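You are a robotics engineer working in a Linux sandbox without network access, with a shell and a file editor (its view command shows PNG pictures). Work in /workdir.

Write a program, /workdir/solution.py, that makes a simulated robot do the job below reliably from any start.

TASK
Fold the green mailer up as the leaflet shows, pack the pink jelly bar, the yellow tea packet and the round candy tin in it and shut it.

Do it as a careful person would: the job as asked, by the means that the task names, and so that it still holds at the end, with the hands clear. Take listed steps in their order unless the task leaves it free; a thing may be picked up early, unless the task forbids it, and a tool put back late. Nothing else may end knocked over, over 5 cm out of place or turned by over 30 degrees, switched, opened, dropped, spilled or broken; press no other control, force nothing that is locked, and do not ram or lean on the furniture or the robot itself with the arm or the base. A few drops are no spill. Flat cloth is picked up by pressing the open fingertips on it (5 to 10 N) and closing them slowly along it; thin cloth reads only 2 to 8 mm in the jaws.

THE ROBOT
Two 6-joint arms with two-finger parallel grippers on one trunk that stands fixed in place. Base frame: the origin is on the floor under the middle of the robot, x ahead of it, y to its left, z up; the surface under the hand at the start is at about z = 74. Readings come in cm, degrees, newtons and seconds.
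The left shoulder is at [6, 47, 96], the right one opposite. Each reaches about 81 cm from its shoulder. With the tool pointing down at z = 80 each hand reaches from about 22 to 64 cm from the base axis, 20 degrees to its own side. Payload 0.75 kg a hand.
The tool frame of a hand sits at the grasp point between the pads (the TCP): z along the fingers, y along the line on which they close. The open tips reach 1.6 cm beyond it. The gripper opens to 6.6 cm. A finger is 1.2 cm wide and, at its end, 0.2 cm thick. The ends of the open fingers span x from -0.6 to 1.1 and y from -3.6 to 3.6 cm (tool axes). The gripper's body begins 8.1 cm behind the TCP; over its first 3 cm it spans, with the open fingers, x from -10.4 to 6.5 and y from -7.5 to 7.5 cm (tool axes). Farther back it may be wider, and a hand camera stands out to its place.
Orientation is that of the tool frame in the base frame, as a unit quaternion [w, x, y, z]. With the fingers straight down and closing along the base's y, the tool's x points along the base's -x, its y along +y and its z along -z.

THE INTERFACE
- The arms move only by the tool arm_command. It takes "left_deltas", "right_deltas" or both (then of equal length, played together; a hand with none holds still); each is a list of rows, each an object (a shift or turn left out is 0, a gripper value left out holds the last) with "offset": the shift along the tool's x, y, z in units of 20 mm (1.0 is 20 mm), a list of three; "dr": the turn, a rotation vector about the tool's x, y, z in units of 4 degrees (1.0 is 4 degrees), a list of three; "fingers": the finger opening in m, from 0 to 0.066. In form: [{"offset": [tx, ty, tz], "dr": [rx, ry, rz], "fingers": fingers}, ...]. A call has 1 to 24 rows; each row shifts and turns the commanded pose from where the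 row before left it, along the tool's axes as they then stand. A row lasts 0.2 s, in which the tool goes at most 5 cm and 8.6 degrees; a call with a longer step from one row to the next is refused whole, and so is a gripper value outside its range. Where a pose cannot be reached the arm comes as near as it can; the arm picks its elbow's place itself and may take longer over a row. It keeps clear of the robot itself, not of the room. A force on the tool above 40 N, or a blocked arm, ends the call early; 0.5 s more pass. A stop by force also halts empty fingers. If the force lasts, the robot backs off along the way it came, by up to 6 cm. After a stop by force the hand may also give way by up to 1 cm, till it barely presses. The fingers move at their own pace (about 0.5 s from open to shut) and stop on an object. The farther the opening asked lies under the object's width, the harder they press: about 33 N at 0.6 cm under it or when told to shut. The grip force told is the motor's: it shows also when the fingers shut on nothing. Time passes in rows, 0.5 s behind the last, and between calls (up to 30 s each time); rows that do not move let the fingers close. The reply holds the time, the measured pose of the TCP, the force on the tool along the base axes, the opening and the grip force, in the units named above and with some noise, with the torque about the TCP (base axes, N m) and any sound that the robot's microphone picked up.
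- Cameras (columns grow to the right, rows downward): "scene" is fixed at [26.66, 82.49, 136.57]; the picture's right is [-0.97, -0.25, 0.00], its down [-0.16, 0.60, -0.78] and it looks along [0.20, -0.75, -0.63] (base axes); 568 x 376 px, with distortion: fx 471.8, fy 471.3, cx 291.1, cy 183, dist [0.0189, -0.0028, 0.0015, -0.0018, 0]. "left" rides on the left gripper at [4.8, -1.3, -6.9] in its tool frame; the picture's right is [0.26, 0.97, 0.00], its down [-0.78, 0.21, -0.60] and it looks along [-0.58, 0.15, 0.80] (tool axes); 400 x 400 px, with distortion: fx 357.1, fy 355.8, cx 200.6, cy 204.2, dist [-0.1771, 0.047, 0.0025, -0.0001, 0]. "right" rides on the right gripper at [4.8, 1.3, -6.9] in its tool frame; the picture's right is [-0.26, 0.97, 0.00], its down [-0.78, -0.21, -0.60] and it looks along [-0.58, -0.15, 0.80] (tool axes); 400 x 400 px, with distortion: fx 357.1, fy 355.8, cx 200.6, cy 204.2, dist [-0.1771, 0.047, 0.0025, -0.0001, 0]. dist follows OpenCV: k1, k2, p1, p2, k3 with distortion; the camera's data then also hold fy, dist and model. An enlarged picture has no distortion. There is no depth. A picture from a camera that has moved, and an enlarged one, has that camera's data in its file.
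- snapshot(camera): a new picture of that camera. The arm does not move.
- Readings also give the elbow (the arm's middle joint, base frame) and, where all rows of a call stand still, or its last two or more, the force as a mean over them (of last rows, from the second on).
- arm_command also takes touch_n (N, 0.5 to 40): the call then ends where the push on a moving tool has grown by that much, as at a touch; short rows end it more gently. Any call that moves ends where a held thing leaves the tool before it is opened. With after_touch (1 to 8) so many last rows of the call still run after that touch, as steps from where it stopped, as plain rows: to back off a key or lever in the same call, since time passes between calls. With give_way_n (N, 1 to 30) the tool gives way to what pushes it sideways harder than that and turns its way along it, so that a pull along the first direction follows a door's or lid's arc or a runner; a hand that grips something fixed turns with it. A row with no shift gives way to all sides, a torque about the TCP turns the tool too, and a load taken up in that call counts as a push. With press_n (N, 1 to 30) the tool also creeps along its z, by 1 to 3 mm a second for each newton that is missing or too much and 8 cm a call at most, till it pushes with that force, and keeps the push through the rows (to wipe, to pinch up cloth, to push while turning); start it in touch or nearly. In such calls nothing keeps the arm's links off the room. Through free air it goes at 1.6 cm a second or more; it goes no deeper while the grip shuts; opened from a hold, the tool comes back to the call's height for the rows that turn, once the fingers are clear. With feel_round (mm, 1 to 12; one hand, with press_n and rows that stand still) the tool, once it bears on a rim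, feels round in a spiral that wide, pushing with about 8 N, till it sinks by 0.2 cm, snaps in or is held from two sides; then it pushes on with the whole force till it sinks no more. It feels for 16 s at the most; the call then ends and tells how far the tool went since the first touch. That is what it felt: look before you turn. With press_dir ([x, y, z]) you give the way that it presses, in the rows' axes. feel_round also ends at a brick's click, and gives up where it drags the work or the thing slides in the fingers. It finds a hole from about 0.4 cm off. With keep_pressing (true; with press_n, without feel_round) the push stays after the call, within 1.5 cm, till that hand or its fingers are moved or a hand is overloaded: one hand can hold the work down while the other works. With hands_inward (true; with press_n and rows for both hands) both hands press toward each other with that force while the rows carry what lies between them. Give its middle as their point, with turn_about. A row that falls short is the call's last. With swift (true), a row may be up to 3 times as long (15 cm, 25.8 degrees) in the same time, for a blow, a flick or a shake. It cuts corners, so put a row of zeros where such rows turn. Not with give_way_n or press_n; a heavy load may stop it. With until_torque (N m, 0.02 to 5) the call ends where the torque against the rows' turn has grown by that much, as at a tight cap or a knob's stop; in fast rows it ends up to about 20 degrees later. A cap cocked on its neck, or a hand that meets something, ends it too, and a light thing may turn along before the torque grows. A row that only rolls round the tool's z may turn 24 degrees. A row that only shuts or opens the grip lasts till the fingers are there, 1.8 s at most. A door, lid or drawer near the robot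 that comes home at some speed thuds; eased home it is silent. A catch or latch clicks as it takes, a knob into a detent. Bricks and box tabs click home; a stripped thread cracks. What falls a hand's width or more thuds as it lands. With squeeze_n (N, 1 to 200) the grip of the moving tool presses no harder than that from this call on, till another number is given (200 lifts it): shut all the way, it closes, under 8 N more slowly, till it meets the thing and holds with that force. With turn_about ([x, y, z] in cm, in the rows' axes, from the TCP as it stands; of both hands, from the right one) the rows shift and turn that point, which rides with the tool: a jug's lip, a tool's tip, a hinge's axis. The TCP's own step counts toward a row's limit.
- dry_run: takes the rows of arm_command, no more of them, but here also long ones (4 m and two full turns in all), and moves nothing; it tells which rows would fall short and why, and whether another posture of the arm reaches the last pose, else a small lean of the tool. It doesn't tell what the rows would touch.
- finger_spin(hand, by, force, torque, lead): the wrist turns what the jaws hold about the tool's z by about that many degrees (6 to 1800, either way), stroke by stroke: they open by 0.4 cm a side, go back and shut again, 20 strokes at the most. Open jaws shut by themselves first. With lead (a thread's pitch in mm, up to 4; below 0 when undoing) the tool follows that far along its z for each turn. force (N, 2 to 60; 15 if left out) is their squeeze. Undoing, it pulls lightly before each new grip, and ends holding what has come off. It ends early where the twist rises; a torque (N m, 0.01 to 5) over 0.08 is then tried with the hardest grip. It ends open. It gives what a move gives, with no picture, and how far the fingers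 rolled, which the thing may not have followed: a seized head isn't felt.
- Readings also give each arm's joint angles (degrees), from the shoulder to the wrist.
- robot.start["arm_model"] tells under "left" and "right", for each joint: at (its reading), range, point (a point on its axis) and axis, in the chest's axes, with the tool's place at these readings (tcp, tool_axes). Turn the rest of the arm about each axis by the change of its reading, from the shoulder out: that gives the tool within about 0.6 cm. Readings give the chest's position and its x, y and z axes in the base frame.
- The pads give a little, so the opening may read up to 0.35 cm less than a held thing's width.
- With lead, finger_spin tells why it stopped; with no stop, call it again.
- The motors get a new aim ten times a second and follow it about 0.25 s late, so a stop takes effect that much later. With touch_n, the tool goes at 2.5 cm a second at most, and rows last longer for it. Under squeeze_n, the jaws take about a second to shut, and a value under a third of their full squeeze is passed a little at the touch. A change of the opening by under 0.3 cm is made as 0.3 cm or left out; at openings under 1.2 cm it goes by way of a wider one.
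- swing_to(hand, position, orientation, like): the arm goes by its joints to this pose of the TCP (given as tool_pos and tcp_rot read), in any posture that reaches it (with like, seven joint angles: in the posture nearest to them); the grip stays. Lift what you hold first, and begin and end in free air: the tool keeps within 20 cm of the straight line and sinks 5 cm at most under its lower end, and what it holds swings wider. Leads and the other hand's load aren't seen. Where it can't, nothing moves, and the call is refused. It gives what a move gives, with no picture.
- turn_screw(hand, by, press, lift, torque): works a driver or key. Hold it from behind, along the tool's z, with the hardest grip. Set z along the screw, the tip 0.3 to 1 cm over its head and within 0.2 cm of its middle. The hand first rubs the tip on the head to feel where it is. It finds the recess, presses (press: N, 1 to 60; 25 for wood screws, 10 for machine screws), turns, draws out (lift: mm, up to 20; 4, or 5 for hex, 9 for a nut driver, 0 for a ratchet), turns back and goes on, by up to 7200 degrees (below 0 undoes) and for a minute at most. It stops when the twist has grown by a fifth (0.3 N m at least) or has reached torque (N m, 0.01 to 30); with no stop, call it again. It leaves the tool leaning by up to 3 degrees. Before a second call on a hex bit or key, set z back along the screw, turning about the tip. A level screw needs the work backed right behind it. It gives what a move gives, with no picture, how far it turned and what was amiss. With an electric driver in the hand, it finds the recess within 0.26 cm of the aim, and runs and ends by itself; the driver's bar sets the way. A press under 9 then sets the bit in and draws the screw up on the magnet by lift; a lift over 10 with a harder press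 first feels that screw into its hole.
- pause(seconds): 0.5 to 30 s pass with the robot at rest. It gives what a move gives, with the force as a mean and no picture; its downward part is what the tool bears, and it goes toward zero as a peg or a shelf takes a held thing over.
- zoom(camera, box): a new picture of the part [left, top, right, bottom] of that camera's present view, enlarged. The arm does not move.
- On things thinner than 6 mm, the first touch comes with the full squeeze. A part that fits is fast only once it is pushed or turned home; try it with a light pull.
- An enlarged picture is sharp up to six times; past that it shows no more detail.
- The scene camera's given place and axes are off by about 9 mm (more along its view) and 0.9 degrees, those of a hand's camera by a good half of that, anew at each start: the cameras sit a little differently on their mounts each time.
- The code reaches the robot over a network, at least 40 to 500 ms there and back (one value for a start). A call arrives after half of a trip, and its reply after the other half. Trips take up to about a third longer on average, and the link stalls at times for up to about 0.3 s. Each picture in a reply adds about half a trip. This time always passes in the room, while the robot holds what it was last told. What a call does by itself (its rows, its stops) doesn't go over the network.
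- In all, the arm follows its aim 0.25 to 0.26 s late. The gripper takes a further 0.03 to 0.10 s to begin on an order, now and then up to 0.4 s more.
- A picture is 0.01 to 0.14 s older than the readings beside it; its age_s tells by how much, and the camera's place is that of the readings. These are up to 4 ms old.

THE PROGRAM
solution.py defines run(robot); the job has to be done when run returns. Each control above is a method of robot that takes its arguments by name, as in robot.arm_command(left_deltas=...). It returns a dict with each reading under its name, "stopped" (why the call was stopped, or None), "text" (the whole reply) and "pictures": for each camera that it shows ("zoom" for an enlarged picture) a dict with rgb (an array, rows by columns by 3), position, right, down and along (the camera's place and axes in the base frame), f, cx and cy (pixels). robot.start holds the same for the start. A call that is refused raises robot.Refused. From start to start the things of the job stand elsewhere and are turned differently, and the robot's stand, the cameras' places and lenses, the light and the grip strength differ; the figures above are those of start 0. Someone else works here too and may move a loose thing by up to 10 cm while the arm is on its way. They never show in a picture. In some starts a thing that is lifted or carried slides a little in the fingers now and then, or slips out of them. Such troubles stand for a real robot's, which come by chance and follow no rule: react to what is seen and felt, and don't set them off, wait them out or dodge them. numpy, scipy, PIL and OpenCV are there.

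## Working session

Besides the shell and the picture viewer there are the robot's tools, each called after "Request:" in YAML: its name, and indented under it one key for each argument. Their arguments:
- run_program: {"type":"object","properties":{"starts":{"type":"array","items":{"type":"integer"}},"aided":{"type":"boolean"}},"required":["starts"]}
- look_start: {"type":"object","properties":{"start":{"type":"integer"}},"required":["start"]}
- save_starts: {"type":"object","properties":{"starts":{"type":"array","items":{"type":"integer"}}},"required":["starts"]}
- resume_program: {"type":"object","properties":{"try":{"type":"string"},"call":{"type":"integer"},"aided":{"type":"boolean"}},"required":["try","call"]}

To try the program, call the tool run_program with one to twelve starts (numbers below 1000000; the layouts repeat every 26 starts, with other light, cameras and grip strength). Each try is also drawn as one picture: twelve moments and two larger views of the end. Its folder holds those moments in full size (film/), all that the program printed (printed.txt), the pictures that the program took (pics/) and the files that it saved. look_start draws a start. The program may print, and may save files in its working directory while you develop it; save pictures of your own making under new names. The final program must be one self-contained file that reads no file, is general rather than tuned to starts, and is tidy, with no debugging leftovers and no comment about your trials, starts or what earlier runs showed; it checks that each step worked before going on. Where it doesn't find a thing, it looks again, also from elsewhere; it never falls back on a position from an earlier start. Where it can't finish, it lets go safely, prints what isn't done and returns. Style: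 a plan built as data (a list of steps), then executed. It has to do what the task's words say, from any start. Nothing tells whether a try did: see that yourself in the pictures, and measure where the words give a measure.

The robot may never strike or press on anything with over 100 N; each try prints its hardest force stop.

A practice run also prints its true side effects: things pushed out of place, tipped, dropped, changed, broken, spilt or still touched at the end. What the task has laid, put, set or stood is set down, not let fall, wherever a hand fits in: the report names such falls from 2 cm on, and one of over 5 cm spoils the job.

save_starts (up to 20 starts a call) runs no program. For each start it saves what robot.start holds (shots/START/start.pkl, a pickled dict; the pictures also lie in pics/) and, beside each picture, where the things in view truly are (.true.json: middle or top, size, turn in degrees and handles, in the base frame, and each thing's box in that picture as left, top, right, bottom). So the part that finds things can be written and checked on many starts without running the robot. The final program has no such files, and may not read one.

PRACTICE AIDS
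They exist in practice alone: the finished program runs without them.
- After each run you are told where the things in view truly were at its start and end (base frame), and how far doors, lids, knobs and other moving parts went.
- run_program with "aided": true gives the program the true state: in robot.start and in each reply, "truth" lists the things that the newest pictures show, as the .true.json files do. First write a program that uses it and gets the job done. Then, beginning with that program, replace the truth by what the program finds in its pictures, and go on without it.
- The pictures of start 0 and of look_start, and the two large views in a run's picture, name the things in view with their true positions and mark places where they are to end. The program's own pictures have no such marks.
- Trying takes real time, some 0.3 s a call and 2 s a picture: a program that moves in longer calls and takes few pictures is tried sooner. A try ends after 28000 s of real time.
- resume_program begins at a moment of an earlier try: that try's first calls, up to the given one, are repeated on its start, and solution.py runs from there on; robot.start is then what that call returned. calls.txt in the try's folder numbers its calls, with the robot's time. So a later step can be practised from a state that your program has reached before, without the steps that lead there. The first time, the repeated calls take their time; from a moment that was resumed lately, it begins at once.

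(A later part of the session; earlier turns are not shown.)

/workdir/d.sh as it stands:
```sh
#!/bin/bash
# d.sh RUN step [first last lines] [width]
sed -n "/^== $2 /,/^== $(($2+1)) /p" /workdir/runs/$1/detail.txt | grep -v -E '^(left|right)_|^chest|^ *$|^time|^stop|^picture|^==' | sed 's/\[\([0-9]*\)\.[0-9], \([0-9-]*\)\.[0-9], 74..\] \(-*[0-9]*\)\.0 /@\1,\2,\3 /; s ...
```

```bash
cd /workdir && cat src/task.py
```

```text
# ---- The job ----

class Packer(Lookout):
    """The steps of the job. Each begins from the mailer as last seen, so it can be tried again."""

    def __init__(self, robot):
        super().__init__(robot)
        self.attempt = 0
        self.style = None
        self.front_rest = 0
        self.items = {}
        self.packed = {}

    def press(self, hand, k, force):
        self.play(press_on(hand, k, force))
        self.staying.add(hand)

    def lift(self, hand):
        self.play(lift_off(hand, self.keys[hand]))
        self.staying.discard(hand)

    def taking(self, hand, style):
        return pinch(hand, style, self.front_rest if self.holder else self.folds["front"])

    def take(self, hand, style):
        """Grip the mailer in this way."""
        self.play(self.taking(hand, style))
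        self.holder, self.style, self.front_rest = hand, style, self.folds["front"]
        self.folds["front"] = max(self.front_rest, HELD)
        self.staying.add(hand)
        self.check_grip()
        self.look()
        self.regrip(hand)

    def check_grip(self):
        arm, (thin, thick) = self.arms[self.holder], (0.1, 0.5) if self.style else (0.55, 1.25)
        if arm.grip < 15:
            self.play(grip_anew(self.holder, self.keys[self.holder]))
        if not thin < arm.width < thick or arm.grip < 15:
            raise Trouble(f"the {self.holder} hand has no grip on the mailer")

    def release(self):
        if self.holder:
            self.play(let_go(self.holder, self.keys[self.holder]))
            self.staying.discard(self.holder)
            self.holder, self.folds["front"] = None, self.front_rest

    def with_front(self, angle):
        """The holding hand's key that has the front wall at this angle."""
        k = self.keys[self.holder]
        x, _, z = key_pose(k)[:3, 1]
        return k if self.fixed else about_front(k, angle - np.degrees(np.arctan2(x, z)) % 180)

    def set_front(self, angle):
        """Turn the held front wall to this angle."""
        if not self.fixed and gap(key_pose(self.keys[self.holder]), key_pose(self.with_front(angle)))[1] > 1.5:
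            self.follow(self.holder, [self.with_front(angle)], turn=3, rest=True)
            self.folds["front"] = angle

    def fitting(self, hand, styles):
        """Those of these ways to pinch the mailer in which the hand is clear of its other panels."""
        card = self.card_points(front=HELD)
        gaps = [self.clearance(hand, self.box @ key_pose(grip_key(hand, style)), 3.8, card) for style in styles]
        return [style for style, clear in zip(styles, gaps) if clear >= min(max(gaps), 0.4)]

    def best_place(self, moves, hands):
        """Where these hands, keeping their places on the mailer, should draw it for these moves; and the room there."""
        grips = {hand: self.keys[hand] for hand in hands}
        return self.spot([to(hand, k) for hand, k in grips.items()] + moves, grips)

    def bring(self, moves, followed=False):
        """With the hand that grips it, bring the mailer to where these moves have room; says whether it moved."""
        hands = [self.holder, other(self.holder)][:1 + followed]
        place, _ = self.best_place(moves, hands)
        if np.all(place == self.place()):
            return False
        self.drag(place, hands)
        return True

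    def leave_for(self, moves):
        """Where a hand holds the mailer: bring it to where these moves have room, and let go."""
        if self.holder:
            self.bring(let_go(self.holder, self.keys[self.holder]) + moves)
            self.release()
            self.look()

    def pressing(self, hand, points, place):
        """The best way to press flat card at one of these points and draw it to a place: its room, hand and moves."""
        card, way, options = self.card_points(), self.way_to(place), []
        flat, raised = KDTree(card[card[:, 2] < TABLE_Z + 0.6]), card[card[:, 2] > TABLE_Z + 1]
        for n, ((x, y), lean) in enumerate(product(points, (12, 27, 40))):
            k = mirror(key((x, y, 0), 0, (5, lean)), side_of(hand))
            pose, moves = self.box @ key_pose(moved(k, UP)), press_on(hand, k, 9)
            barred = flat.query(apply(self.box, k[POINT]))[0] > 1.2 or self.clearance(hand, pose, 0, raised) < 0.4
            options.append((min(self.hand_rooms(hand, moves, way).min(), 1.5) - n / 40 - 99 * barred, hand, moves))
        return max(options)

    def slide(self, place):
        """Draw the mailer toward a place with a fingertip of each hand, or else of one."""
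        pressings = [self.pressing(hand, DRAW_BY, place) for hand in HANDS]
        if min(pressings)[0] < -0.4:
            place = np.r_[place[:2], self.place()[2]]
            pressings = [max(self.pressing(hand, ((3, 0), (-1.5, 0)), place) for hand in HANDS)]
        for _, _, moves in pressings:
            self.play(moves)
        self.drag(place, [hand for _, hand, _ in pressings], 0)
        for _, hand, _ in pressings:
            self.lift(hand)
        self.look()

    def make_room(self, moves):
        """Leave the mailer standing free where these moves have room."""
        def merit(option):
            taking = self.taking(*option)
            here, there = self.room(taking), self.spot(taking + moves, {option[0]: grip_key(*option)})[1]
            return min(4 * here, here + 0.5, there, 1.8) - options.index(option) / 60

        self.leave_for(moves)
        for slack in (0.3, 0.6, 1.0):
            if self.room(moves) >= min(1.3, self.spot(moves)[1]) - slack:
                break
            options = [(hand, style) for hand in HANDS for style in self.fitting(hand, LEANING + UPRIGHT)]
            best = max(options, key=merit)
            if self.room(self.taking(*best)) < -0.3:
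                self.slide(self.spot(self.taking("left", *UPRIGHT[:1]))[0])
            else:
                self.take(*best)
                self.leave_for(moves)

    def hold(self, hand, work, styles, wall=HELD):
        """Have this hand hold the mailer in one of these ways, with the front wall at this angle, at a place where
        the moves that work(grip) gives have room."""
        def working(k):
            return [along(hand, [k])] + work(k)

        jobs = {style: working(grip_key(hand, style, wall)) for style in self.fitting(hand, styles)}
        rooms = {style: min(self.spot([to(hand, grip_key(hand, style))] + job)[1], 1.6) for style, job in jobs.items()}
        style = max(jobs, key=lambda style: rooms[style] - styles.index(style) / 12)
        taking, enough = self.taking(hand, style), min(rooms[style] - 0.4, 0.6)
        if (self.holder != hand or self.style not in styles
                or self.best_place(working(self.with_front(wall)), [hand])[1] < enough):
            self.leave_for(taking + jobs[style])
            if (self.room(taking) < 0.6
                    or self.spot(taking[-1:] + jobs[style], {hand: grip_key(hand, style)})[1] < enough):
                self.make_room(taking + jobs[style])
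                self.make_room(taking)
            self.take(hand, style)
        self.check_grip()
        self.regrip(hand)
        moved_it = self.bring(working(self.with_front(wall)))
        self.set_front(wall)
        if moved_it:
            self.look()

    def work(self, holder, moves, styles):
        """Hold the mailer and make these moves, which are worked out anew from the last look."""
        self.hold(holder, moves, styles)
        self.play(moves(self.keys[holder]))

    def explore(self):
        """Find the flat mailer, calibrate both arms on it, and survey the table."""
        for hand in HANDS:
            self.arms.settle(hand)
        views = [View(self.robot.snapshot(camera=name)["pictures"][name]) for name in ("scene", *HANDS)]
        place, seen = find_blank(views, (38, 5), 28, range(-180, 180, 4))
        if seen < 300:
            for hand in HANDS:
                self.park(hand)
            raise Trouble("the flat mailer is not found")
        self.box = standing(place)
        self.leaflet_x = max(59, self.card_points()[:, 0].max())
        views = self.calibrate(11 + 2 * self.attempt)
        self.table_x, self.leaflet_x, self.board = survey(views, self.box)
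        self.things["board"] = apply(self.board, slab(BOARD))

    def slide_for(self, moves):
        """Draw the flat mailer to where these moves have room."""
        for enough in (1.2, 0.6, 0.3, 0):
            place, _ = self.spot(moves, None, range(-5, 21, 5), enough)
            if np.all(place == self.place()):
                break
            self.slide(place)

    def start_front(self):
        push, down = (12, 2.5) if self.folds["front"] > 6 else ((12, 5), (13, 3.5), (13, 6.5))[self.attempt % 3]
        creasing = press_on("left", HOLD_FRONT, 15) + crease_front()
        self.slide_for(press_on("left", HOLD_FLAT, 18) + flick_front(push, down) + creasing)
        self.press("left", HOLD_FLAT, 22)
        self.look()
        self.play(flick_front(push, down))
        self.lift("left")

    def crease_front(self):
        moves = press_on("left", HOLD_FRONT, 15) + crease_front()
        if self.room(moves) < -0.3:
            self.slide_for(moves)
        self.press("left", HOLD_FRONT, 15)
        self.look()
        self.play(crease_front())
        self.lift("left")

    def raise_back(self):
        self.hold("right", lambda grip: under_lid(grip) + press_on("right", HOLD_BACK, 15) + raise_back(),
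                  LEANING, self.folds["front"] + 8)
        self.play(under_lid(self.keys["right"]))
        self.release()
        self.press("right", HOLD_BACK, 15)
        self.play(raise_back())
        self.lift("right")

    def crease_back(self):
        """Lay the back wall over and press it down beside its crease, so that it springs back to upright."""
        def creasing(lean):
            return [to("right", back_key(112, lean)), along("right", [back_key(160, lean)])]

        rest, hold = self.folds["back"], press_on("right", HOLD_STRIP, 16)
        self.make_room(hold + lay_back(rest) + creasing(40) + ease_back())
        self.press("right", HOLD_STRIP, 16)
        self.play(lay_back(self.folds["back"]))
        self.staying.add("left")
        self.lift("right")
        self.look({"back": 145})
        start = self.folds["back"]
        lean = max((32, 40, 48, 24, 56), key=lambda lean: min(self.room(creasing(lean)), 1))
        self.play([to("right", back_key(start - 25, lean)), along("right", [back_key(start, lean)], step=1.0)])
        with suppress(Stopped):
            for stage in range(1, 12):
                self.follow("right", [back_key(start + 3 * stage, lean, min(4 + 1.5 * stage, 20))] * 2, step=1.0)
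                tip = apply(inverse(self.box) @ self.arms["right"].true, cuboid((-0.35, 0.85), (-0.2, 0.2), TIP[2:]))
                pressed = np.degrees(np.arctan2(tip[:, 2] - CARD, tip[:, 0] - 5.15)).max()
                if pressed > 157 + 2 * self.attempt or np.linalg.norm(self.arms["right"].force) > 30:
                    break
        self.follow("right", [back_key(start, lean), back_key(start - 25, lean)], step=1.0)
        self.press("right", HOLD_STRIP, 16)
        self.play(ease_back())
        self.staying.discard("left")
        self.lift("right")
        self.folds.update({"left back ear": -20, "right back ear": -20})

    def fold_ears(self, hand):
        def moves(_):
            both = [(end, self.folds[wall], self.folds[f"{hand} {wall} ear"])
                    for end, wall in ((1, "back"), (-1, "front"))]
            return sum((fold_ear(hand, end, HELD if end < 0 else wall, ear) for end, wall, ear in both if ear < 84), [])

        self.work(other(hand), moves, LEANING)

    def start_side(self, side):
        """Roll the mailer onto this side's strip, which starts the outer wall's fold."""
        def moves(grip):
            return rock("left", grip, side_of(side), 62 + 3 * min(self.attempt, 3))

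        if min(self.folds[ear] for ear in ears(side)) < 60:
            self.fold_ears(side)
        wall = min((self.front_rest if self.holder else self.folds["front"]) + 4, HELD)
        self.hold("left", moves, UPRIGHT if side == "left" else LEANING, wall)
        self.make_way("left", [], self.card_points()[::9] + 14 * UP)
        self.play(moves(self.keys["left"]))

    def roll_side(self, hand):
        """Roll a side strip over the ears and squeeze it till its tab clicks into the floor."""
        outer, slope = np.cumsum([self.folds[f"{hand} {part}"] for part in ("outer", "top", "inner")])[[0, 2]]
        first, then = (raise_strip(hand), curl_strip(hand)) if slope < 125 else (take_curled(hand, outer, slope), [])
        if self.folds["back"] < 87:
            first = right_back(hand, self.folds["back"]) + first
        rest = then + roll_strip(hand) + close_strip(hand) + seat_tab(hand) + leave_strip(hand)
        whole = self.spot([to(other(hand), grip_key(other(hand), *ASIDE))] + first + rest)[1] > 0.4
        self.hold(other(hand), lambda _: first + rest * int(whole), ASIDE)
        self.play(first)
        if not whole:
            self.bring(rest, followed=True)
        self.arms.text = ""
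        self.play(then + roll_strip(hand))
        for opening in (0.8, 0.7, 0.85, 0.8):
            with suppress(Stopped):
                self.play(close_strip(hand))
                if self.arms[hand].width < 1.2:
                    self.play(seat_tab(hand, opening))
            if "click" in self.arms.text:
                break
            self.play(lower_strip(hand, self.arms[hand].width + 0.3))
        self.play(leave_strip(hand))
        if "click" not in self.arms.text:
            raise Trouble(f"the {hand} side wall has not clicked home")

    def open_lid(self):
        self.work("left", lambda _: open_lid("right", self.folds["lid"]), ASIDE + LEANING[:3])

    def fold_flap(self):
        self.work("left", lambda _: fold_flap("right", self.folds["lid"], self.folds["flap"]), BY_SIDE)

    def bend_wing(self, hand):
        def moves(_):
            return bend_wing(hand, self.folds["lid"], self.folds[hand + " wing"])

        self.hold(other(hand), lambda grip: moves(grip) + fold_wing(hand, self.folds["lid"]), BY_SIDE)
        self.play(moves(None))

    def fold_wing(self, hand):
        self.work(other(hand), lambda _: fold_wing(hand, self.folds["lid"], self.folds[hand + " wing"]), BY_SIDE)

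    def raise_lid(self):
        """Lift a half shut lid. Under a low one there is no room to grip the mailer, so a fingertip holds it down."""
        def moves(_):
            ways = [raise_lid("left", self.folds["lid"], self.folds["flap"], (back, 59)) for back in (8, 15, 22, 0)]
            return max(ways, key=lambda way: min(self.room(way), 1))

        if self.folds["lid"] < 42:
            self.work("right", moves, BY_SIDE)
        else:
            self.press("right", mirror(HOLD_WALL, -1), 16)
            self.play(moves(None))
            self.lift("right")
        self.look({"lid": -10})

    def shut_lid(self):
        """Tuck the flap in and press the lid home; a lid that is half shut is first raised again."""
        def tip():
            return tip_lid("left", self.folds["lid"], self.folds["flap"])

        if self.folds["lid"] > 72:
            self.play([to("left", lid_tip("left", self.folds["lid"], 7, 0, 5.5, 3))] + press_lid("left")[1:])
            return
        for _ in range(3):
            if self.folds["lid"] > 4:
                self.raise_lid()
        for hand in HANDS:
            if self.folds[hand + " wing"] < 82:
                self.fold_wing(hand)
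                self.look({hand + " wing": 92})
        rest = lower_lid("left") + press_lid("left")
        self.hold("right", lambda grip: let_go("right", grip) + tip() + rest, BY_SIDE)
        self.play(tip())
        self.release()
        self.folds.update(lid=25, flap=124)
        self.park("right")
        self.play(rest)

    def inside(self, pose):
        return np.all(np.abs(apply(inverse(self.box), pose[:3, 3])[:2]) < (4.6, 7.4))

    def packed_points(self):
        """Points on the tops of the items in the mailer."""
        tops = [apply(self.box @ pose, slab(ITEMS[name])) for name, pose in self.packed.items()]
        return np.vstack([np.empty((0, 3)), *tops])

    def level_of(self, name, pose):
        """The height of what an item at this place would stand on."""
        if np.all(np.abs(apply(inverse(self.board), pose[:3, 3])[:2]) < np.array(BOARD[:2]) / 2):
            return TABLE_Z + BOARD[2]
        tops = self.packed_points()
        under = np.all(np.abs(apply(inverse(pose), tops)[:, :2]) < np.array(ITEMS[name][:2]) / 2 - 0.2, axis=1)
        return round(tops[under, 2].max(initial=TABLE_Z + CARD * self.inside(pose)), 1)

    def note(self, view, name, near, span):
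        """Look for an item in a view and keep its pose; says whether it is there."""
        pose = find_item(view, name, near, span, self.level_of(name, frame(self.box[:3, :3], near)))
        if pose is not None and pose[2, 3] != self.level_of(name, pose):
            pose = find_item(view, name, pose[:3, 3], 4, self.level_of(name, pose))
        if pose is not None:
            self.items[name] = pose
            self.things[name] = apply(pose, slab(ITEMS[name]))
        return pose is not None

    def find(self, name):
        """Look from above: over the board, on the way to the mailer, and round them; says whether the item is seen."""
        board, box = self.board[:3, 3], self.box[:3, 3]
        round_board = [board + shift for shift in ((-10, 0, 0), (10, 0, 0), (0, -12, 0))]
        for target, first in product((board, (board + box) / 2, box, *round_board), (0, 5)):
            with suppress(Trouble):
                self.turn_to("right", target, FROM_ABOVE[first:])
                view = self.shot("right")
                for neighbour in set(ITEMS) - set(self.packed) - {name}:
                    self.note(view, neighbour, target, 20)
                if self.note(view, name, target, 20):
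                    return True
        return False

    def grasp(self, name):
        """The hand's pose for the best of the ways to take an item, and its clearance there."""
        arm, size = self.arms["right"], ITEMS[name]
        cloud = np.vstack([self.card_points(), self.packed_points(),
                           *(points for thing, points in self.things.items() if thing not in (name, "board"))])
        options = []
        for turn, tilt in product(range(0, 360, 20 if name == "candy tin" else 180), (0, -10, 10, -18, 18)):
            hold = frame(rx(np.radians(tilt)), (0, 0, 0.4 + abs(tilt) / 20)) @ key_pose(item_key(0, 0, -0.4, 0))
            pose = self.items[name] @ frame(rz(np.radians(turn))) @ hold
            if all(arm.allows(arm.kin.solve(frame(p=up * UP) @ pose), OPEN) for up in (0, 8)):
                twist = abs(np.degrees(arm.kin.solve(pose)[5]))
                clear = min(self.clearance("right", pose, min(size[1] + 2.2, OPEN), cloud), 0.8)
                options.append((clear - abs(tilt) / 20 - (twist / 160) ** 4 - gap(arm.true, pose)[1] / 600, pose, clear))
        if not options:
            raise Trouble(f"the {name} is out of reach")
        return max(options, key=lambda option: option[0])[1:]

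    def pick(self, name):
        """Come down on an item, looking at it on the way, and lift it."""
        arm, size = self.arms["right"], ITEMS[name]
        self.idle.discard("right")
        pose, _ = self.grasp(name)
        for _ in range(5):
            self.reach("right", frame(p=6.5 * UP) @ pose, OPEN)
            if not self.note(self.shot("right"), name, self.items[name][:3, 3], 5) and not self.find(name):
                raise Trouble(f"the {name} is gone")
            pose, _ = self.grasp(name)
            if np.all(np.array(gap(arm.true, frame(p=6.5 * UP) @ pose)) < (1.5, 22)):
                break
        else:
            raise Trouble(f"the {name} does not lie still")
        opening = min(size[1] + 2.2, OPEN)
        above = frame(p=2.5 * UP) @ pose
        self.arms.play({"right": line(arm.true, above, 1.5) + line(above, pose, 1.0)}, {"right": opening})
        self.arms.play({"right": [pose] * 2}, {"right": 0}, rest=False, squeeze_n=10 if name == "candy tin" else 4.5)
        for _ in range(3):
            if arm.width > size[1] + 0.1:
                self.arms.take(self.robot.pause(seconds=1))
        self.things.pop(name)
        self.arms.play({"right": line(pose, above, 1.3)}, rest=False)

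    def check_held(self, name):
        if not -0.7 < self.arms["right"].width - ITEMS[name][1] < 0.5:
            raise Trouble(f"the {name} is not in the hand")

    def carry_in(self, name, moves):
        """Pick an item up and make these moves with it, checking before each that it is still held."""
        self.pick(name)
        self.check_held(name)
        body = apply(inverse(key_pose(item_key(0, 0, 0, 0))), block(ITEMS[name]))
        self.load["right"] = hull_planes(body), body
        self.staying.add("right")
        self.look()
        self.filled = True
        for move in moves:
            if self.arms["right"].opening == 0:
                self.check_held(name)
            self.play([move])
        self.load.clear()
        self.staying.discard("right")

    def pack(self, name, ys):
        """Set an item into the mailer, at the first of these y where it lies lowest, and see that it lies there.
        One that has slipped into the mailer is taken up and set down again, if the fingers fit round it."""
        berths = [frame(p=(1, y, self.level_of(name, self.box @ frame(p=(1, y, 0))) - TABLE_Z)) for y in ys]
        berth = min(berths, key=lambda berth: berth[2, 3])
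        moves = put_in(ITEMS[name], *berth[1:3, 3])
        self.make_room(moves + pinch("left", *BY_SIDE))
        if not self.find(name):
            raise Trouble(f"the {name} is not found")
        if not self.inside(self.items[name]) or self.attempt < 4 and self.grasp(name)[1] > 0.3:
            self.carry_in(name, moves)
            self.items[name] = self.box @ berth
            self.turn_to("right", self.box[:3, 3], FROM_ABOVE)
            if not self.note(self.shot("right"), name, self.items[name][:3, 3], 8):
                self.find(name)
        if not self.inside(self.items[name]):
            raise Trouble(f"the {name} lies outside the mailer")
        self.packed[name] = inverse(self.box) @ self.items[name]
        self.things.pop(name, None)

    def check(self, goal):
        """Look at the folds that a step should have made; gives what is amiss, or None."""
        for ways in (LOOKS, LOOKS[::-1]):
            self.look({name: expected for name, (expected, _, _) in goal.items()}, ways)
            faults = [name for name, (_, low, high) in goal.items() if not low <= self.folds[name] <= high]
            if not faults:
                break
        else:
            return f"the {faults[0]} panel stands at {self.folds[faults[0]]:.0f} degrees"
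        for side in HANDS:
            if f"{side} top" in goal:
                self.fixed |= {name: goal[name][0] for name in locked(side)}
                self.fixed |= dict.fromkeys(["front", "back", *ears(side)], 90)
                self.folds |= self.fixed
                self.front_rest = 90

    def back_off(self, hand):
        """Open the fingers a little and draw the hand away from whatever it touches."""
        arm = self.arms[hand]
        start, inward = arm.true, unit((arm.kin.shoulder - arm.true[:3, 3]) * [1, 1, 0])
        for shift in (UP - 6 * start[:3, 2], 6 * UP, 5 * UP + 3 * inward, 5 * UP + (3, 0, 0)):
            with suppress(Trouble):
                self.arms.play({hand: [start] * 3 + line(start, frame(p=shift) @ start, 1.5)},
                               {hand: arm.width + 2}, squeeze_n=200)
                break
        self.idle.add(hand)

    def let_all_go(self):
        """Draw both hands back from the work, the holding one last."""
        for hand in sorted(set(HANDS) - self.idle, key=lambda hand: hand in self.staying):
            self.back_off(hand)
        if self.holder:
            self.holder, self.folds["front"] = None, self.front_rest
        self.staying.clear()
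        self.load.clear()


def locked(side):
    """A side wall that has not locked springs back, so its outer panel tells."""
    return {f"{side} outer": (90, 83, 98), f"{side} top": (81, -10, 125), f"{side} inner": (98, -10, 135)}


def ears(side, least=83):
    return {f"{side} {wall} ear": (89, least, 125) for wall in ("front", "back")}


def started(side):
    """The folds of a side whose wall has been started."""
    return {f"{side} outer": (25, 16, 100)} | ears(side, 60)


# Each step: what it does, its method and arguments, and the folds that must be seen after it (expected, least, most).
PLAN = [
    ("find the mailer and the board", Packer.explore, (), {}),
    ("start the front wall's fold", Packer.start_front, (), {"front": (23, 16, 110)}),
    ("fold the front wall up", Packer.crease_front, (), {"front": (77, 62, 100)}),
    ("start the back wall's fold", Packer.raise_back, (), {"back": (40, 28, 100)}),
    ("fold the back wall up", Packer.crease_back, (), {"back": (89, 82, 97)}),
    ("fold the left ears in", Packer.fold_ears, ("left",), ears("left")),
    ("fold the right ears in", Packer.fold_ears, ("right",), ears("right")),
    ("start the right side wall's fold", Packer.start_side, ("right",), started("right")),
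    ("roll the right side wall in and lock it", Packer.roll_side, ("right",), locked("right")),
    ("lean the lid back", Packer.open_lid, (), {"lid": (-14, -30, -6)}),
    ("start the left side wall's fold", Packer.start_side, ("left",), started("left")),
    ("roll the left side wall in and lock it", Packer.roll_side, ("left",), locked("left")),
    ("pack the jelly bar", Packer.pack, ("jelly bar", (2.8,)), {}),
    ("pack the tea packet", Packer.pack, ("tea packet", (-2.3, 2.3)), {}),
    ("pack the candy tin", Packer.pack, ("candy tin", (0, 2, -2)), {}),
    ("fold the flap in", Packer.fold_flap, (), {"flap": (57, 40, 80)}),
    ("start the right wing's fold", Packer.bend_wing, ("right",), {"right wing": (43, 30, 110)}),
    ("fold the right wing in", Packer.fold_wing, ("right",), {"right wing": (92, 84, 115)}),
    ("start the left wing's fold", Packer.bend_wing, ("left",), {"left wing": (43, 30, 110)}),
    ("fold the left wing in", Packer.fold_wing, ("left",), {"left wing": (92, 84, 115)}),
    ("shut the lid", Packer.shut_lid, (), {"lid": (90, 85, 100), "flap": (88, 50, 130)}),
]


def carry_out(packer, step, arguments, goal):
    """Try a step a few times; gives what was amiss the last time, or None once it has worked."""
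    for attempt in range(7):
        packer.attempt = attempt
        try:
            if attempt and packer.board is not None and not packer.check(goal) and goal:
                return None
            step(packer, *arguments)
            if goal and (fault := packer.check(goal)):
                raise Trouble(fault)
            return None
        except Exception as trouble:
            amiss = trouble
            packer.let_all_go()
    return amiss


def run(robot):
    packer = Packer(robot)
    for number, (_, *step) in enumerate(PLAN):
        if amiss := carry_out(packer, *step):
            print(f"Stopped: {amiss}. Not done: " + "; ".join(words for words, *_ in PLAN[number:]) + ".")
            break
    for hand in HANDS:
        with suppress(Trouble):
            packer.park(hand)
```

```bash
cd /workdir && cat src/look.py; ./d.sh 079_start92 12 | cut -c1-200 | head -80
```

```text
# ---- Looking ----

# Ways to look at a point, the best first: bearing, elevation and distance.
FROM_SIDE = {"left": [(-70, 48, 41), (-55, 52, 40), (-85, 56, 38), (-40, 60, 38), (-60, 70, 38), (-60, 42, 47)],
             "right": [(80, 48, 41), (65, 50, 42), (75, 42, 47), (95, 55, 38), (50, 58, 38), (60, 70, 38)]}
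FROM_ELSEWHERE = {hand: ways[2:] + ways[:2] for hand, ways in FROM_SIDE.items()}
FROM_AFAR = {hand: [(bearing, 55, 52) for bearing, _, _ in ways] + ways for hand, ways in FROM_SIDE.items()}
LOOKS = FROM_SIDE, FROM_ELSEWHERE, FROM_AFAR
FROM_ABOVE = [(bearing, elevation, distance) for elevation, distance in ((80, 42), (80, 35), (70, 38), (62, 40))
              for bearing in (30, 60, 0, 90)]


class Lookout(Cell):
    """A cell that finds things with the hands' cameras."""

    def __init__(self, robot):
        super().__init__(robot)
        self.errors = {hand: np.zeros(12) for hand in HANDS}
        self.fingers = {}
        self.casts = {}
        self.fixed = {}
        self.filled = False

    def shot(self, hand):
        """A picture by the hand's camera, placed as well as the arm is known."""
        view = View(self.robot.snapshot(camera=hand)["pictures"][hand])
        view.hand, view.joints, view.mount = hand, self.arms[hand].q, inverse(self.arms[hand].pose) @ view.stated
        return self.placed(view)

    def placed(self, view):
        """The view with its camera's corrected pose, and with the fingers masked."""
        view.pose = camera_pose(self.arms[view.hand], view, self.errors[view.hand])
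        if view.hand in self.fingers:
            view.hidden, view.cast = view.hidden | (self.fingers[view.hand] < 4), self.casts[view.hand]
        return view

    def tour(self, hand, count):
        """Poses on the hand's own side that see the flat blank, with joints as different as can be."""
        arm, divide = self.arms[hand], 0.6 * self.box[1, 3] + 3
        poses = np.array([aimed(hand, apply(self.box, (*target, 0)), *way) for target, *way in product(
            ((-2, 4 * side_of(hand)), (10, 0)), range(0, 360, 20), (45, 60, 80), (28, 40), (-100, -50, 0, 50, 100))])
        q, spare = arm.kin.solve_all(poses)
        x, y, z = (poses[:, :3, :3] @ hand_shape(hand, OPEN)[1].T + poses[:, :3, 3:]).transpose(1, 0, 2)
        rooms = [spare - 2, (z - 85).min(axis=1), (self.leaflet_x - 4 + 0.3 * (z - TABLE_Z) - x).min(axis=1),
                 (side_of(hand) * (y - divide) - 4).min(axis=1), x.min(axis=1) - 8, np.degrees(q[:, 4]) - 20,
                 (np.radians([65, 120, 115, 150]) - np.abs(q[:, [1, 3, 4, 5]])).min(axis=1)]
        fit = np.flatnonzero(np.min(rooms, axis=0) > 0)
        spread = q[fit] * [2, 2, 2, 1, 1.5, 0.7]
        chosen = [np.argmin(np.linalg.norm(spread - spread.mean(axis=0), axis=1))]
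        while len(chosen) < count:
            chosen.append(np.argmax(np.linalg.norm(spread[:, None] - spread[chosen], axis=2).min(axis=1)))
        return poses[sorted(fit[chosen], key=lambda k: q[k, 5] + q[k, 3])]

    def calibrate(self, count):
        """Look at the flat blank from many poses to learn how each arm and its camera truly stand."""
        views = []
        for poses in zip(*(self.tour(hand, count) for hand in HANDS)):
            for hand, pose in zip(HANDS, poses):
                with suppress(Trouble):
                    self.reach(hand, pose, OPEN)
                    views.append(self.shot(hand))
        self.learn(views)
        return views

    def learn(self, views):
        """Work out the cameras' mounts, the joints' errors and the blank's place from these views."""
        for hand in HANDS:
            own = [view for view in views if view.hand == hand]
            if len(own) < 6:
                raise Trouble(f"the {hand} camera has too few views")
            self.fingers[hand] = find_fingers(own)
            self.casts[hand] = np.median([view.find_cast() for view in own], axis=0)
            mount = find_mount(own[0], self.fingers[hand])
            misses = np.abs(finger_errors(own[0], self.fingers[hand], mount))
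            if np.abs(mount / MOUNT_SPREAD).max() > 6 or np.percentile(misses, 70) > 1.5:
                self.fingers.clear()
                raise Trouble(f"the {hand} camera does not see its fingers well")
            self.errors[hand][6:] = mount
        sights = [(view, *sight) for view in views if (sight := sight_on_blank(self.placed(view), self.place()))]
        if len(sights) < 0.6 * len(views):
            raise Trouble("the flat mailer is not seen well")
        errors, place, misfit = fit_arms(self.arms, sights, self.fingers, self.errors, self.place())
        if np.percentile(misfit, 85) > 4:
            raise Trouble("the pictures of the flat mailer disagree")
        self.errors, self.box = errors, standing(place)
        for hand in HANDS:
            self.arms[hand].offset = errors[hand][:6]
        for view in views:
            self.placed(view)

    def turn_to(self, hand, target, ways):
        """Bring a hand's camera to look at a point in the first of these ways that is free."""
        arm = self.arms[hand]
        for way in ways:
            pose = aimed(hand, target, *way)
            if arm.opening == OPEN and np.all(np.array(gap(arm.true, pose)) < (4, 3)):
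                break
            if arm.allows(arm.kin.solve(pose), OPEN):
                with suppress(Trouble):
                    self.make_way(hand, [pose])
                    self.reach(hand, pose, OPEN)
                    break
        else:
            raise Trouble(f"the {hand} hand finds no place to look from")
        self.idle.add(hand)

    def sight(self, view):
        """The view's evidence, without what the other arm or the packed things may hide."""
        arm = self.arms[other(view.hand)]
        hulls = [apply(arm.true, hull) for hull in hand_hulls(arm.hand, arm.width)]
        forearm = self.arm_points(arm.hand)[-72:]
        hulls += [forearm[k:k + 18] for k in range(0, 60, 12)] + [np.vstack([forearm[:6], hulls[3]])]
        if self.filled:
            hulls.append(apply(self.box, cuboid((-4, 4.6), (-5.5, 5.5), (1, 3))))
        return Sight(view, view.covered(hulls, 3), self.leaflet_x)

    def estimate(self, views, expected):
        """Take the mailer's place and folds from these views; gives the misfit (cm2)."""
        before, after = (np.r_[self.place(), 0, 0, list(folds.values())]
                         for folds in (self.folds, self.folds | expected))
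        likely = np.linspace(after, before, 1 + min(2, int(np.abs(after - before).max() / 12)))
        state, misfit = fit_mailer(list(map(self.sight, views)), likely, expected, self.fixed)
        if misfit < 160:
            self.box = standing(state[:3])
        if misfit < 25 and np.linalg.norm(state[:2] - before[:2]) < 3:
            self.folds = dict(zip(FOLDS, state[5:])) | self.fixed
        return misfit

    def views_of_mailer(self, ways):
        seeing = []
        for hand in sorted(set(HANDS) - self.staying, key=lambda hand: (hand in self.idle, hand)):
            with suppress(Trouble):
                self.turn_to(hand, self.card_points().mean(axis=0), ways[hand])
                seeing.append(hand)
        return [self.shot(hand) for hand in seeing]

    def look(self, expected=None, looks=LOOKS):
        """See with the free hands where the mailer stands and how it is folded, given some folds that are expected
        to have changed. Where it has moved far or isn't seen well, look again, then from elsewhere."""
        before, misfit = self.box, np.inf
        for ways in looks:
            last, views = self.box, self.views_of_mailer(ways)
            if views:
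                misfit = self.estimate(views, expected or {})
                if misfit < 12 and gap(last, self.box)[0] < 3:
                    break
        for hand in self.staying:
            self.keys[hand] = carried(self.keys[hand], inverse(self.box) @ before)
        if misfit >= 25:
            raise Trouble("the mailer is not seen well")
        if self.staying - set(self.load) and gap(before, self.box)[0] > 3:
            raise Trouble("the mailer has moved from under the hand")
drag [43.26 8.74 -14.33] -> [43. -1.5 6.]
281 dragged r [-5.47 -2.23 4.12] lag0.0 w0.24/33 [-7 -5 2] @42,-1,-85 bw=89 fw=89 liw=99 low=90 lwt=80 l=-14 rbe=89 riw=98 row=90 rwt=81 
282 go r [-5.7 -6.28 7.49] lag0.4 w3.44/0 [11 7 -9] @42,-1,-85 bw=89 fw=89 liw=99 low=90 lwt=80 l=-14 rbe=89 riw=98 row=90 rwt=81 
287 LOOK rl m0 [42.7 -1.4 5.6] l=-15 lw=10 miss [0.01 0.03] 0.4 true 
289 ITEM tea packet (array([38.4 , -23.62, 74.9]), 70) [([37.4, -24.0, 75.8], 71.0)]
289 ITEM candy tin (array([53.4, -28.9, 74.9]), 0) [([52.5, -29.4, 75.8], 71.0)]
289 ITEM jelly bar (array([45.55, -26.19, 74.9]), 71) [([44.5, -26.6, 75.8], 71.0)]
292 ITEM jelly bar (array([45.42, -26.33, 74.9]), 71) [([44.5, -26.6, 75.8], 71.0)]
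298 LOOK l m0 [42.7 -1.4 5.6] l=-15 lw=8 miss [0.01 0.02] 0.3 true 
301 to r [0.02 -1.01 8.53] lag0.5 w3.36/4 [-12 -14 -1] @42,-1,-85 bw=89 fw=89 liw=99 lwt=80 l=-14 rbe=89 rfe=89 riw=98 row=90 rwt=81 
TROUBLE Trouble(slipped)
307 LOOK lr m0 [42.7 -1.4 5.4] l=-15 lw=10 miss [-0.01 0.06] 0.2 true 
309 ITEM tea packet (array([38.34, -23.62, 74.9]), 70) [([37.4, -24.0, 75.8], 71.0)]
309 ITEM candy tin (array([53.4, -28.9, 74.9]), 0) [([52.5, -29.4, 75.8], 71.0)]
309 ITEM jelly bar False [([42.5, -2.7, 75.2], 16.0)]
311 ITEM tea packet (array([38.28, -23.69, 74.9]), 71) [([37.4, -24.0, 75.8], 71.0)]
311 ITEM candy tin (array([53.3, -28.9, 74.9]), 0) [([52.5, -29.4, 75.8], 71.0)]
311 ITEM jelly bar False [([42.5, -2.7, 75.2], 16.0)]
313 ITEM tea packet (array([38.25, -23.68, 74.9]), 70) [([37.4, -24.0, 75.8], 71.0)]
313 ITEM candy tin False [([52.5, -29.4, 75.8], 71.0)]
313 ITEM jelly bar (array([43.05, -2.33, 74.3]), 16) [([42.5, -2.7, 75.2], 16.0)]
```

View /workdir/runs/079_start92/film.png

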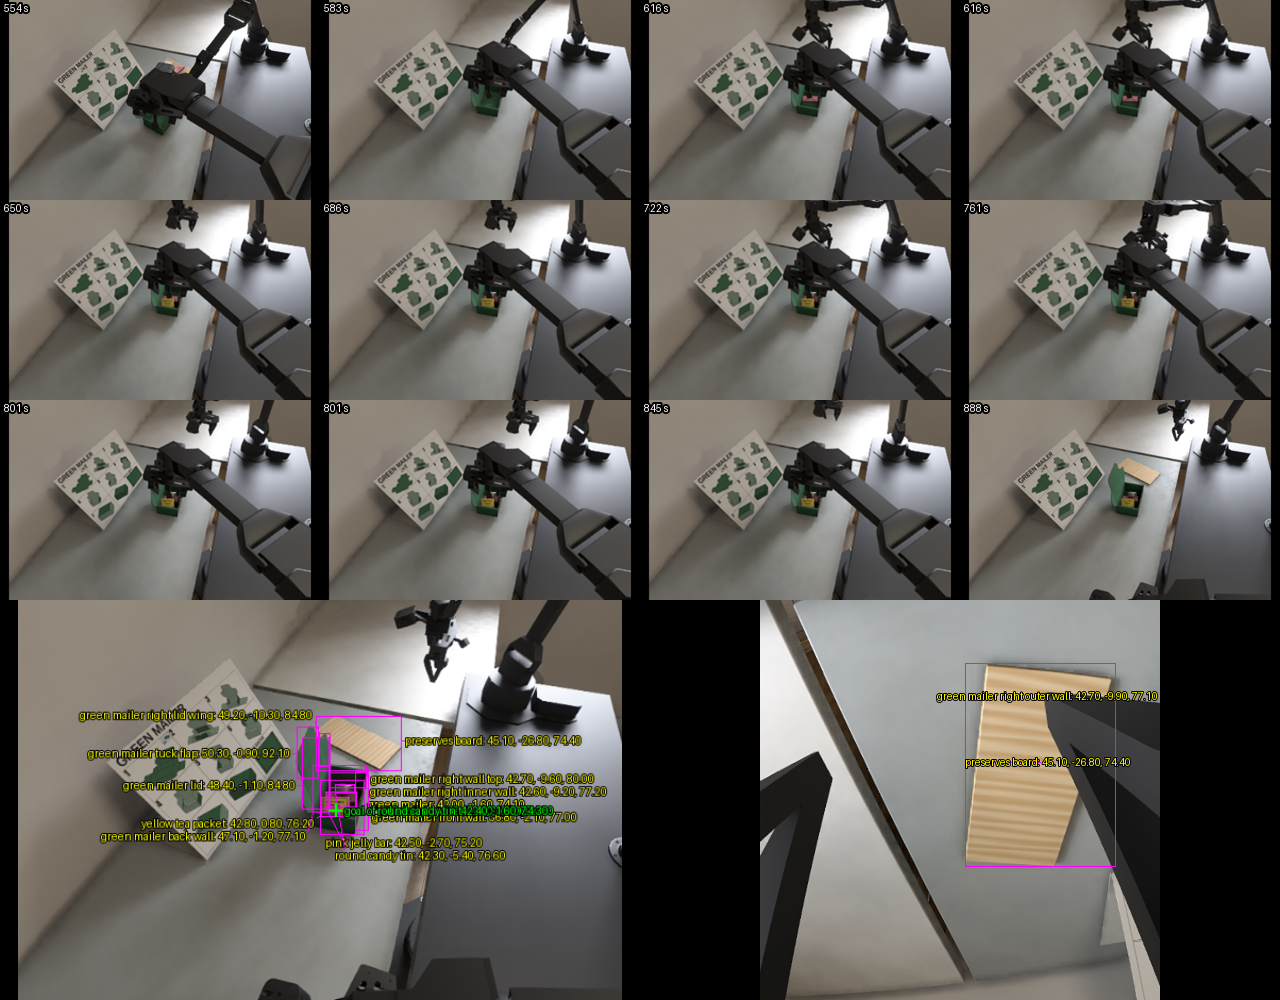

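```bash
cd /workdir && grep -n "def item_key" -A 32 src/ops.py; grep -n "^def key\b" -B2 -A 28 src/*.py | cut -c1-160; grep -n "def find_item" -B 45 -A 45 src/*.py | cut -d- -f2- | cut -c1-150; grep -n "ITEMS =" -A4 src/*.py
```

```text
381:def item_key(x, y, z, opening):
382-    return key((x, y, z + 0.4), 180, (-22, 0), opening)
383-
384-
385-def put_in(size, y, level):
386-    """Lower a held thing into the mailer, slide it up to the back wall and let go."""
387-    def at(x, z, opening=0):
388-        return item_key(x, y, level + z, opening)
389-
390-    x, wide = min(4.2 - size[0] / 2, 1.0), size[1] + 0.6
391-    last = x + (1.1 if size[0] > 7 else 0)
392-    return [to("right", at(x, 8.5 - level)),
393-            along("right", [at(x, 3), at(x, 0.6), at(last, 0.4), at(last, -0.1)], step=1.2, rest=True),
394-            along("right", [at(last, -0.1, wide)], grip=wide),
395-            along("right", [at(x, 8.5 - level, wide)], step=2.5, squeeze_n=200)]
src/cell.py-9-
src/cell.py-10-
src/cell.py:11:def key(point, roll=0, lean=(0, 0), opening=0, finger=0, push=(0, 0, 0)):
src/cell.py-12-    return np.array([*point, roll, *lean, opening, finger, *push], float)
src/cell.py-13-
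src/cell.py-14-
src/cell.py-15-def moved(k, shift=(0, 0, 0), push=(0, 0, 0), opening=None):
src/cell.py-16-    return key(k[POINT] + shift, k[ROLL], k[LEAN], k[OPENING] if opening is None else opening, k[FINGER], push)
src/cell.py-17-
src/cell.py-18-
src/cell.py-19-def mirror(k, side):
src/cell.py-20-    return k * [1, side, 1, side, 1, side, 1, side, 1, side, 1]
src/cell.py-21-
src/cell.py-22-
src/cell.py-23-def key_pose(k):
src/cell.py-24-    R = tool_axes(k[ROLL], k[LEAN])
src/cell.py-25-    return frame(R, k[POINT] - R @ (TIP + [0, k[FINGER] * k[OPENING] / 2, 0]))
src/cell.py-26-
src/cell.py-27-
src/cell.py-28-def carried(k, T):
src/cell.py-29-    """The key after a rigid motion."""
src/cell.py-30-    axes = T[:3, :3] @ tool_axes(k[ROLL], k[LEAN])
src/cell.py-31-    lean = np.degrees(np.arccos(min(-axes[2, 2], 1))) * unit(1e-9 - axes[:2, 2])
src/cell.py-32-    rest = tool_axes(k[ROLL], lean).T @ axes
src/cell.py-33-    return key(apply(T, k[POINT]), k[ROLL] - np.degrees(np.arctan2(rest[1, 0], rest[0, 0])), lean,
src/cell.py-34-               k[OPENING], k[FINGER], k[PUSH])
src/cell.py-35-
src/cell.py-36-
src/cell.py-37-def turned(k, point, turn):
src/cell.py-38-    """The key turned about a point by a rotation vector (degrees)."""
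src/cell.py-39-    R = rot(np.radians(turn))
215-    r, g, b = view.tint()
216-    coloured = (r - g > 0.18) & (b - g > -0.05) if name == "jelly bar" else (g - b > 0.34) & (r > 0.97) & (g > 0.72)
217-    coloured = cv2.morphologyEx(coloured.astype(np.uint8), cv2.MORPH_CLOSE, np.ones((7, 7))) > 0
218-    evidence = np.where(view.hidden, 0, np.where(coloured, 1, view.dark - 1.0)).astype(np.float32)
219-    grid, local = level_grid(near, span, 0.3, level + 1.2), level_grid((0, 0), 4.8, 0.3)
220-    top, found = view.sample(evidence, view.project(grid)), []
221-    for heading in range(0, 180, 10):
222-        shape = (np.abs(local @ rz(np.radians(heading)))[..., :2] < size[:2] / 2).all(axis=2).astype(np.float32)
223-        _, score, _, corner = cv2.minMaxLoc(cv2.filter2D(top, -1, shape / shape.sum(), borderType=cv2.BORDER_CONSTANT))
224-        found.append((score, *grid[corner[::-1]][:2], heading))
225-
226-    def pose(place):
227-        return frame(rz(np.radians(place[2])), (*place[:2], level))
228-
229-    def misfit(place):
230-        outline = cv2.convexHull(np.round(8 * view.project(apply(pose(place), block(size)))).astype(np.int32))
231-        mask = cv2.fillConvexPoly(np.zeros(evidence.shape, np.uint8), outline, 255, cv2.LINE_AA, 3)
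232-        return -np.vdot(mask.astype(np.float32), evidence)
233-
234-    score, *place = max(found)
235-    if score < 0.35:
236-        return None
237-    simplex = place + np.vstack([np.zeros(3), np.diag([0.5, 0.5, 8])])
238-    return pose(minimize(misfit, place, method="Nelder-Mead", options={"initial_simplex": simplex, "maxfev": 90}).x)
239-
240-
241-def find_tin(view, near, span, level, step=0.1):
242-    """The pose of the tin that stands on this level, known by the dark ring on its pale lid, or None."""
243-    grid = level_grid(near, span, step, level + ITEMS["candy tin"][2])
244-    pixels = view.project(grid)
245-    light = np.log(cv2.GaussianBlur(view.sample(view.rgb[..., 0], pixels), (0, 0), 0.7) + 5)
246-    pale = view.sample((view.tint().min(axis=0) > 0.8) & ~view.hidden & ~view.dark, pixels)
247-
248-    def round_about(image, radius):
249-        return np.array([cv2.warpAffine(image, np.array([[1, 0, radius / step * np.cos(a)],
250-                                                         [0, 1, radius / step * np.sin(a)]]), image.shape)
251-                         for a in np.arange(20) * np.pi / 10])
252-
253-    contrast = 0.6 * round_about(light, 1.5) + 0.4 * round_about(light, 2.08) - round_about(light, 1.82)
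254-    lettered = cv2.blur(np.abs(light - cv2.blur(light, (7, 7))), (17, 17)) > 0.018
255-    score = np.sort(contrast * round_about(pale, 1.5) * round_about(pale, 2.2), axis=0)[5:11].mean(axis=0) * lettered
256-    _, best, _, corner = cv2.minMaxLoc(cv2.GaussianBlur(score, (0, 0), 0.7))
257-    return frame(p=(*grid[corner[::-1]][:2], level)) if best > 0.03 else None
258-
259-
src/vision.py:260:def find_item(view, name, near, span, level):
261-    return find_tin(view, near, span, level) if name == "candy tin" else find_packet(view, name, near, span, level)
262-
263-
264-@lru_cache(None)
265-def finger_outline(hand):
266-    """Points on the outline that the open fingers show to the hand's camera (tool frame)."""
267-    points = []
268-    for sign, upper, lower, taper, rim, flare in (
269-            (1, (0.76, 3.3, 1.67), (-0.26, 3.3, 1.72), -0.102, 0.11, (0.206, 0.411, -1)),
270-            (-1, (0.74, 3.3, 1.7), (-0.27, 3.3, 1.76), -0.214, 0.08, (0.197, 0.448, -1))):
271-        edges = [np.linspace(upper, lower, 7)[1:-1], lower + np.outer(np.linspace(0.3, 3.5, 8), (taper, 0, -1)),
272-                 np.add(upper, (0, rim, 0)) + np.outer(np.linspace(0.3, 2.2, 6), flare)]
273-        points.append(np.vstack(edges) * [1, sign if hand == "right" else -sign, 1])
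274-    return np.vstack(points)
275-
276-
277-def find_fingers(views):
278-    """The fingers stay dark in all views of a hand's camera. Gives each pixel's distance outside them."""
279-    bright = cv2.GaussianBlur(np.sort([view.rgb.max(axis=2) for view in views], axis=0)[-2], (0, 0), 0.8)
280-    plain = np.mean([view.green for view in views], axis=0) < 0.3
281-    dark = plain & (bright < cv2.threshold(bright[plain], 0, 1, cv2.THRESH_OTSU)[0])
282-    labels = cv2.connectedComponents(cv2.morphologyEx(dark.astype(np.uint8), cv2.MORPH_OPEN, np.ones((5, 5))))[1]
283-    from_hand = views[0].posed(views[0].mount)
284-    overlaps = [np.bincount(labels[from_hand.covered([finger], 25)], minlength=2)[1:]
285-                for finger in np.split(finger_outline(from_hand.hand), 2)]
286-    mask = np.isin(labels, [1 + np.argmax(overlap) for overlap in overlaps]).astype(np.uint8)
287-    distance = (cv2.distanceTransform(1 - mask, cv2.DIST_L2, 5) - cv2.distanceTransform(mask, cv2.DIST_L2, 5)
288-                + mask - 0.5)
289-    return cv2.GaussianBlur(distance.astype(float), (0, 0), 1)
290-
291-
292-def finger_errors(view, fingers, change):
293-    """How far (pixels) the fingers' outline lies from the seen one, with this change of the camera's mount."""
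294-    pixels = view.project(finger_outline(view.hand), view.mount @ frame(rot(change[3:]), change[:3]))
295-    return map_coordinates(fingers, pixels.T[::-1], order=1, cval=1.0)
296-
297-
298-MOUNT_SPREAD = np.array([0.35, 0.35, 0.9, 0.006, 0.006, 0.006])
299-
300-
301-def find_mount(view, fingers):
302-    """How the camera truly sits on the hand, as far as the fingers' outline tells."""
303-    def errors(x):
304-        return np.r_[finger_errors(view, fingers, x * MOUNT_SPREAD), x]
305-
src/model.py:110:ITEMS = {"jelly bar": (8.0, 3.4, 1.8), "tea packet": (6.6, 4.4, 1.8), "candy tin": (5.0, 5.0, 1.8)}
src/model.py-111-BOARD = (12.0, 25.0, 0.9)
src/model.py-112-
src/model.py-113-
src/model.py-114-def block(size):
```

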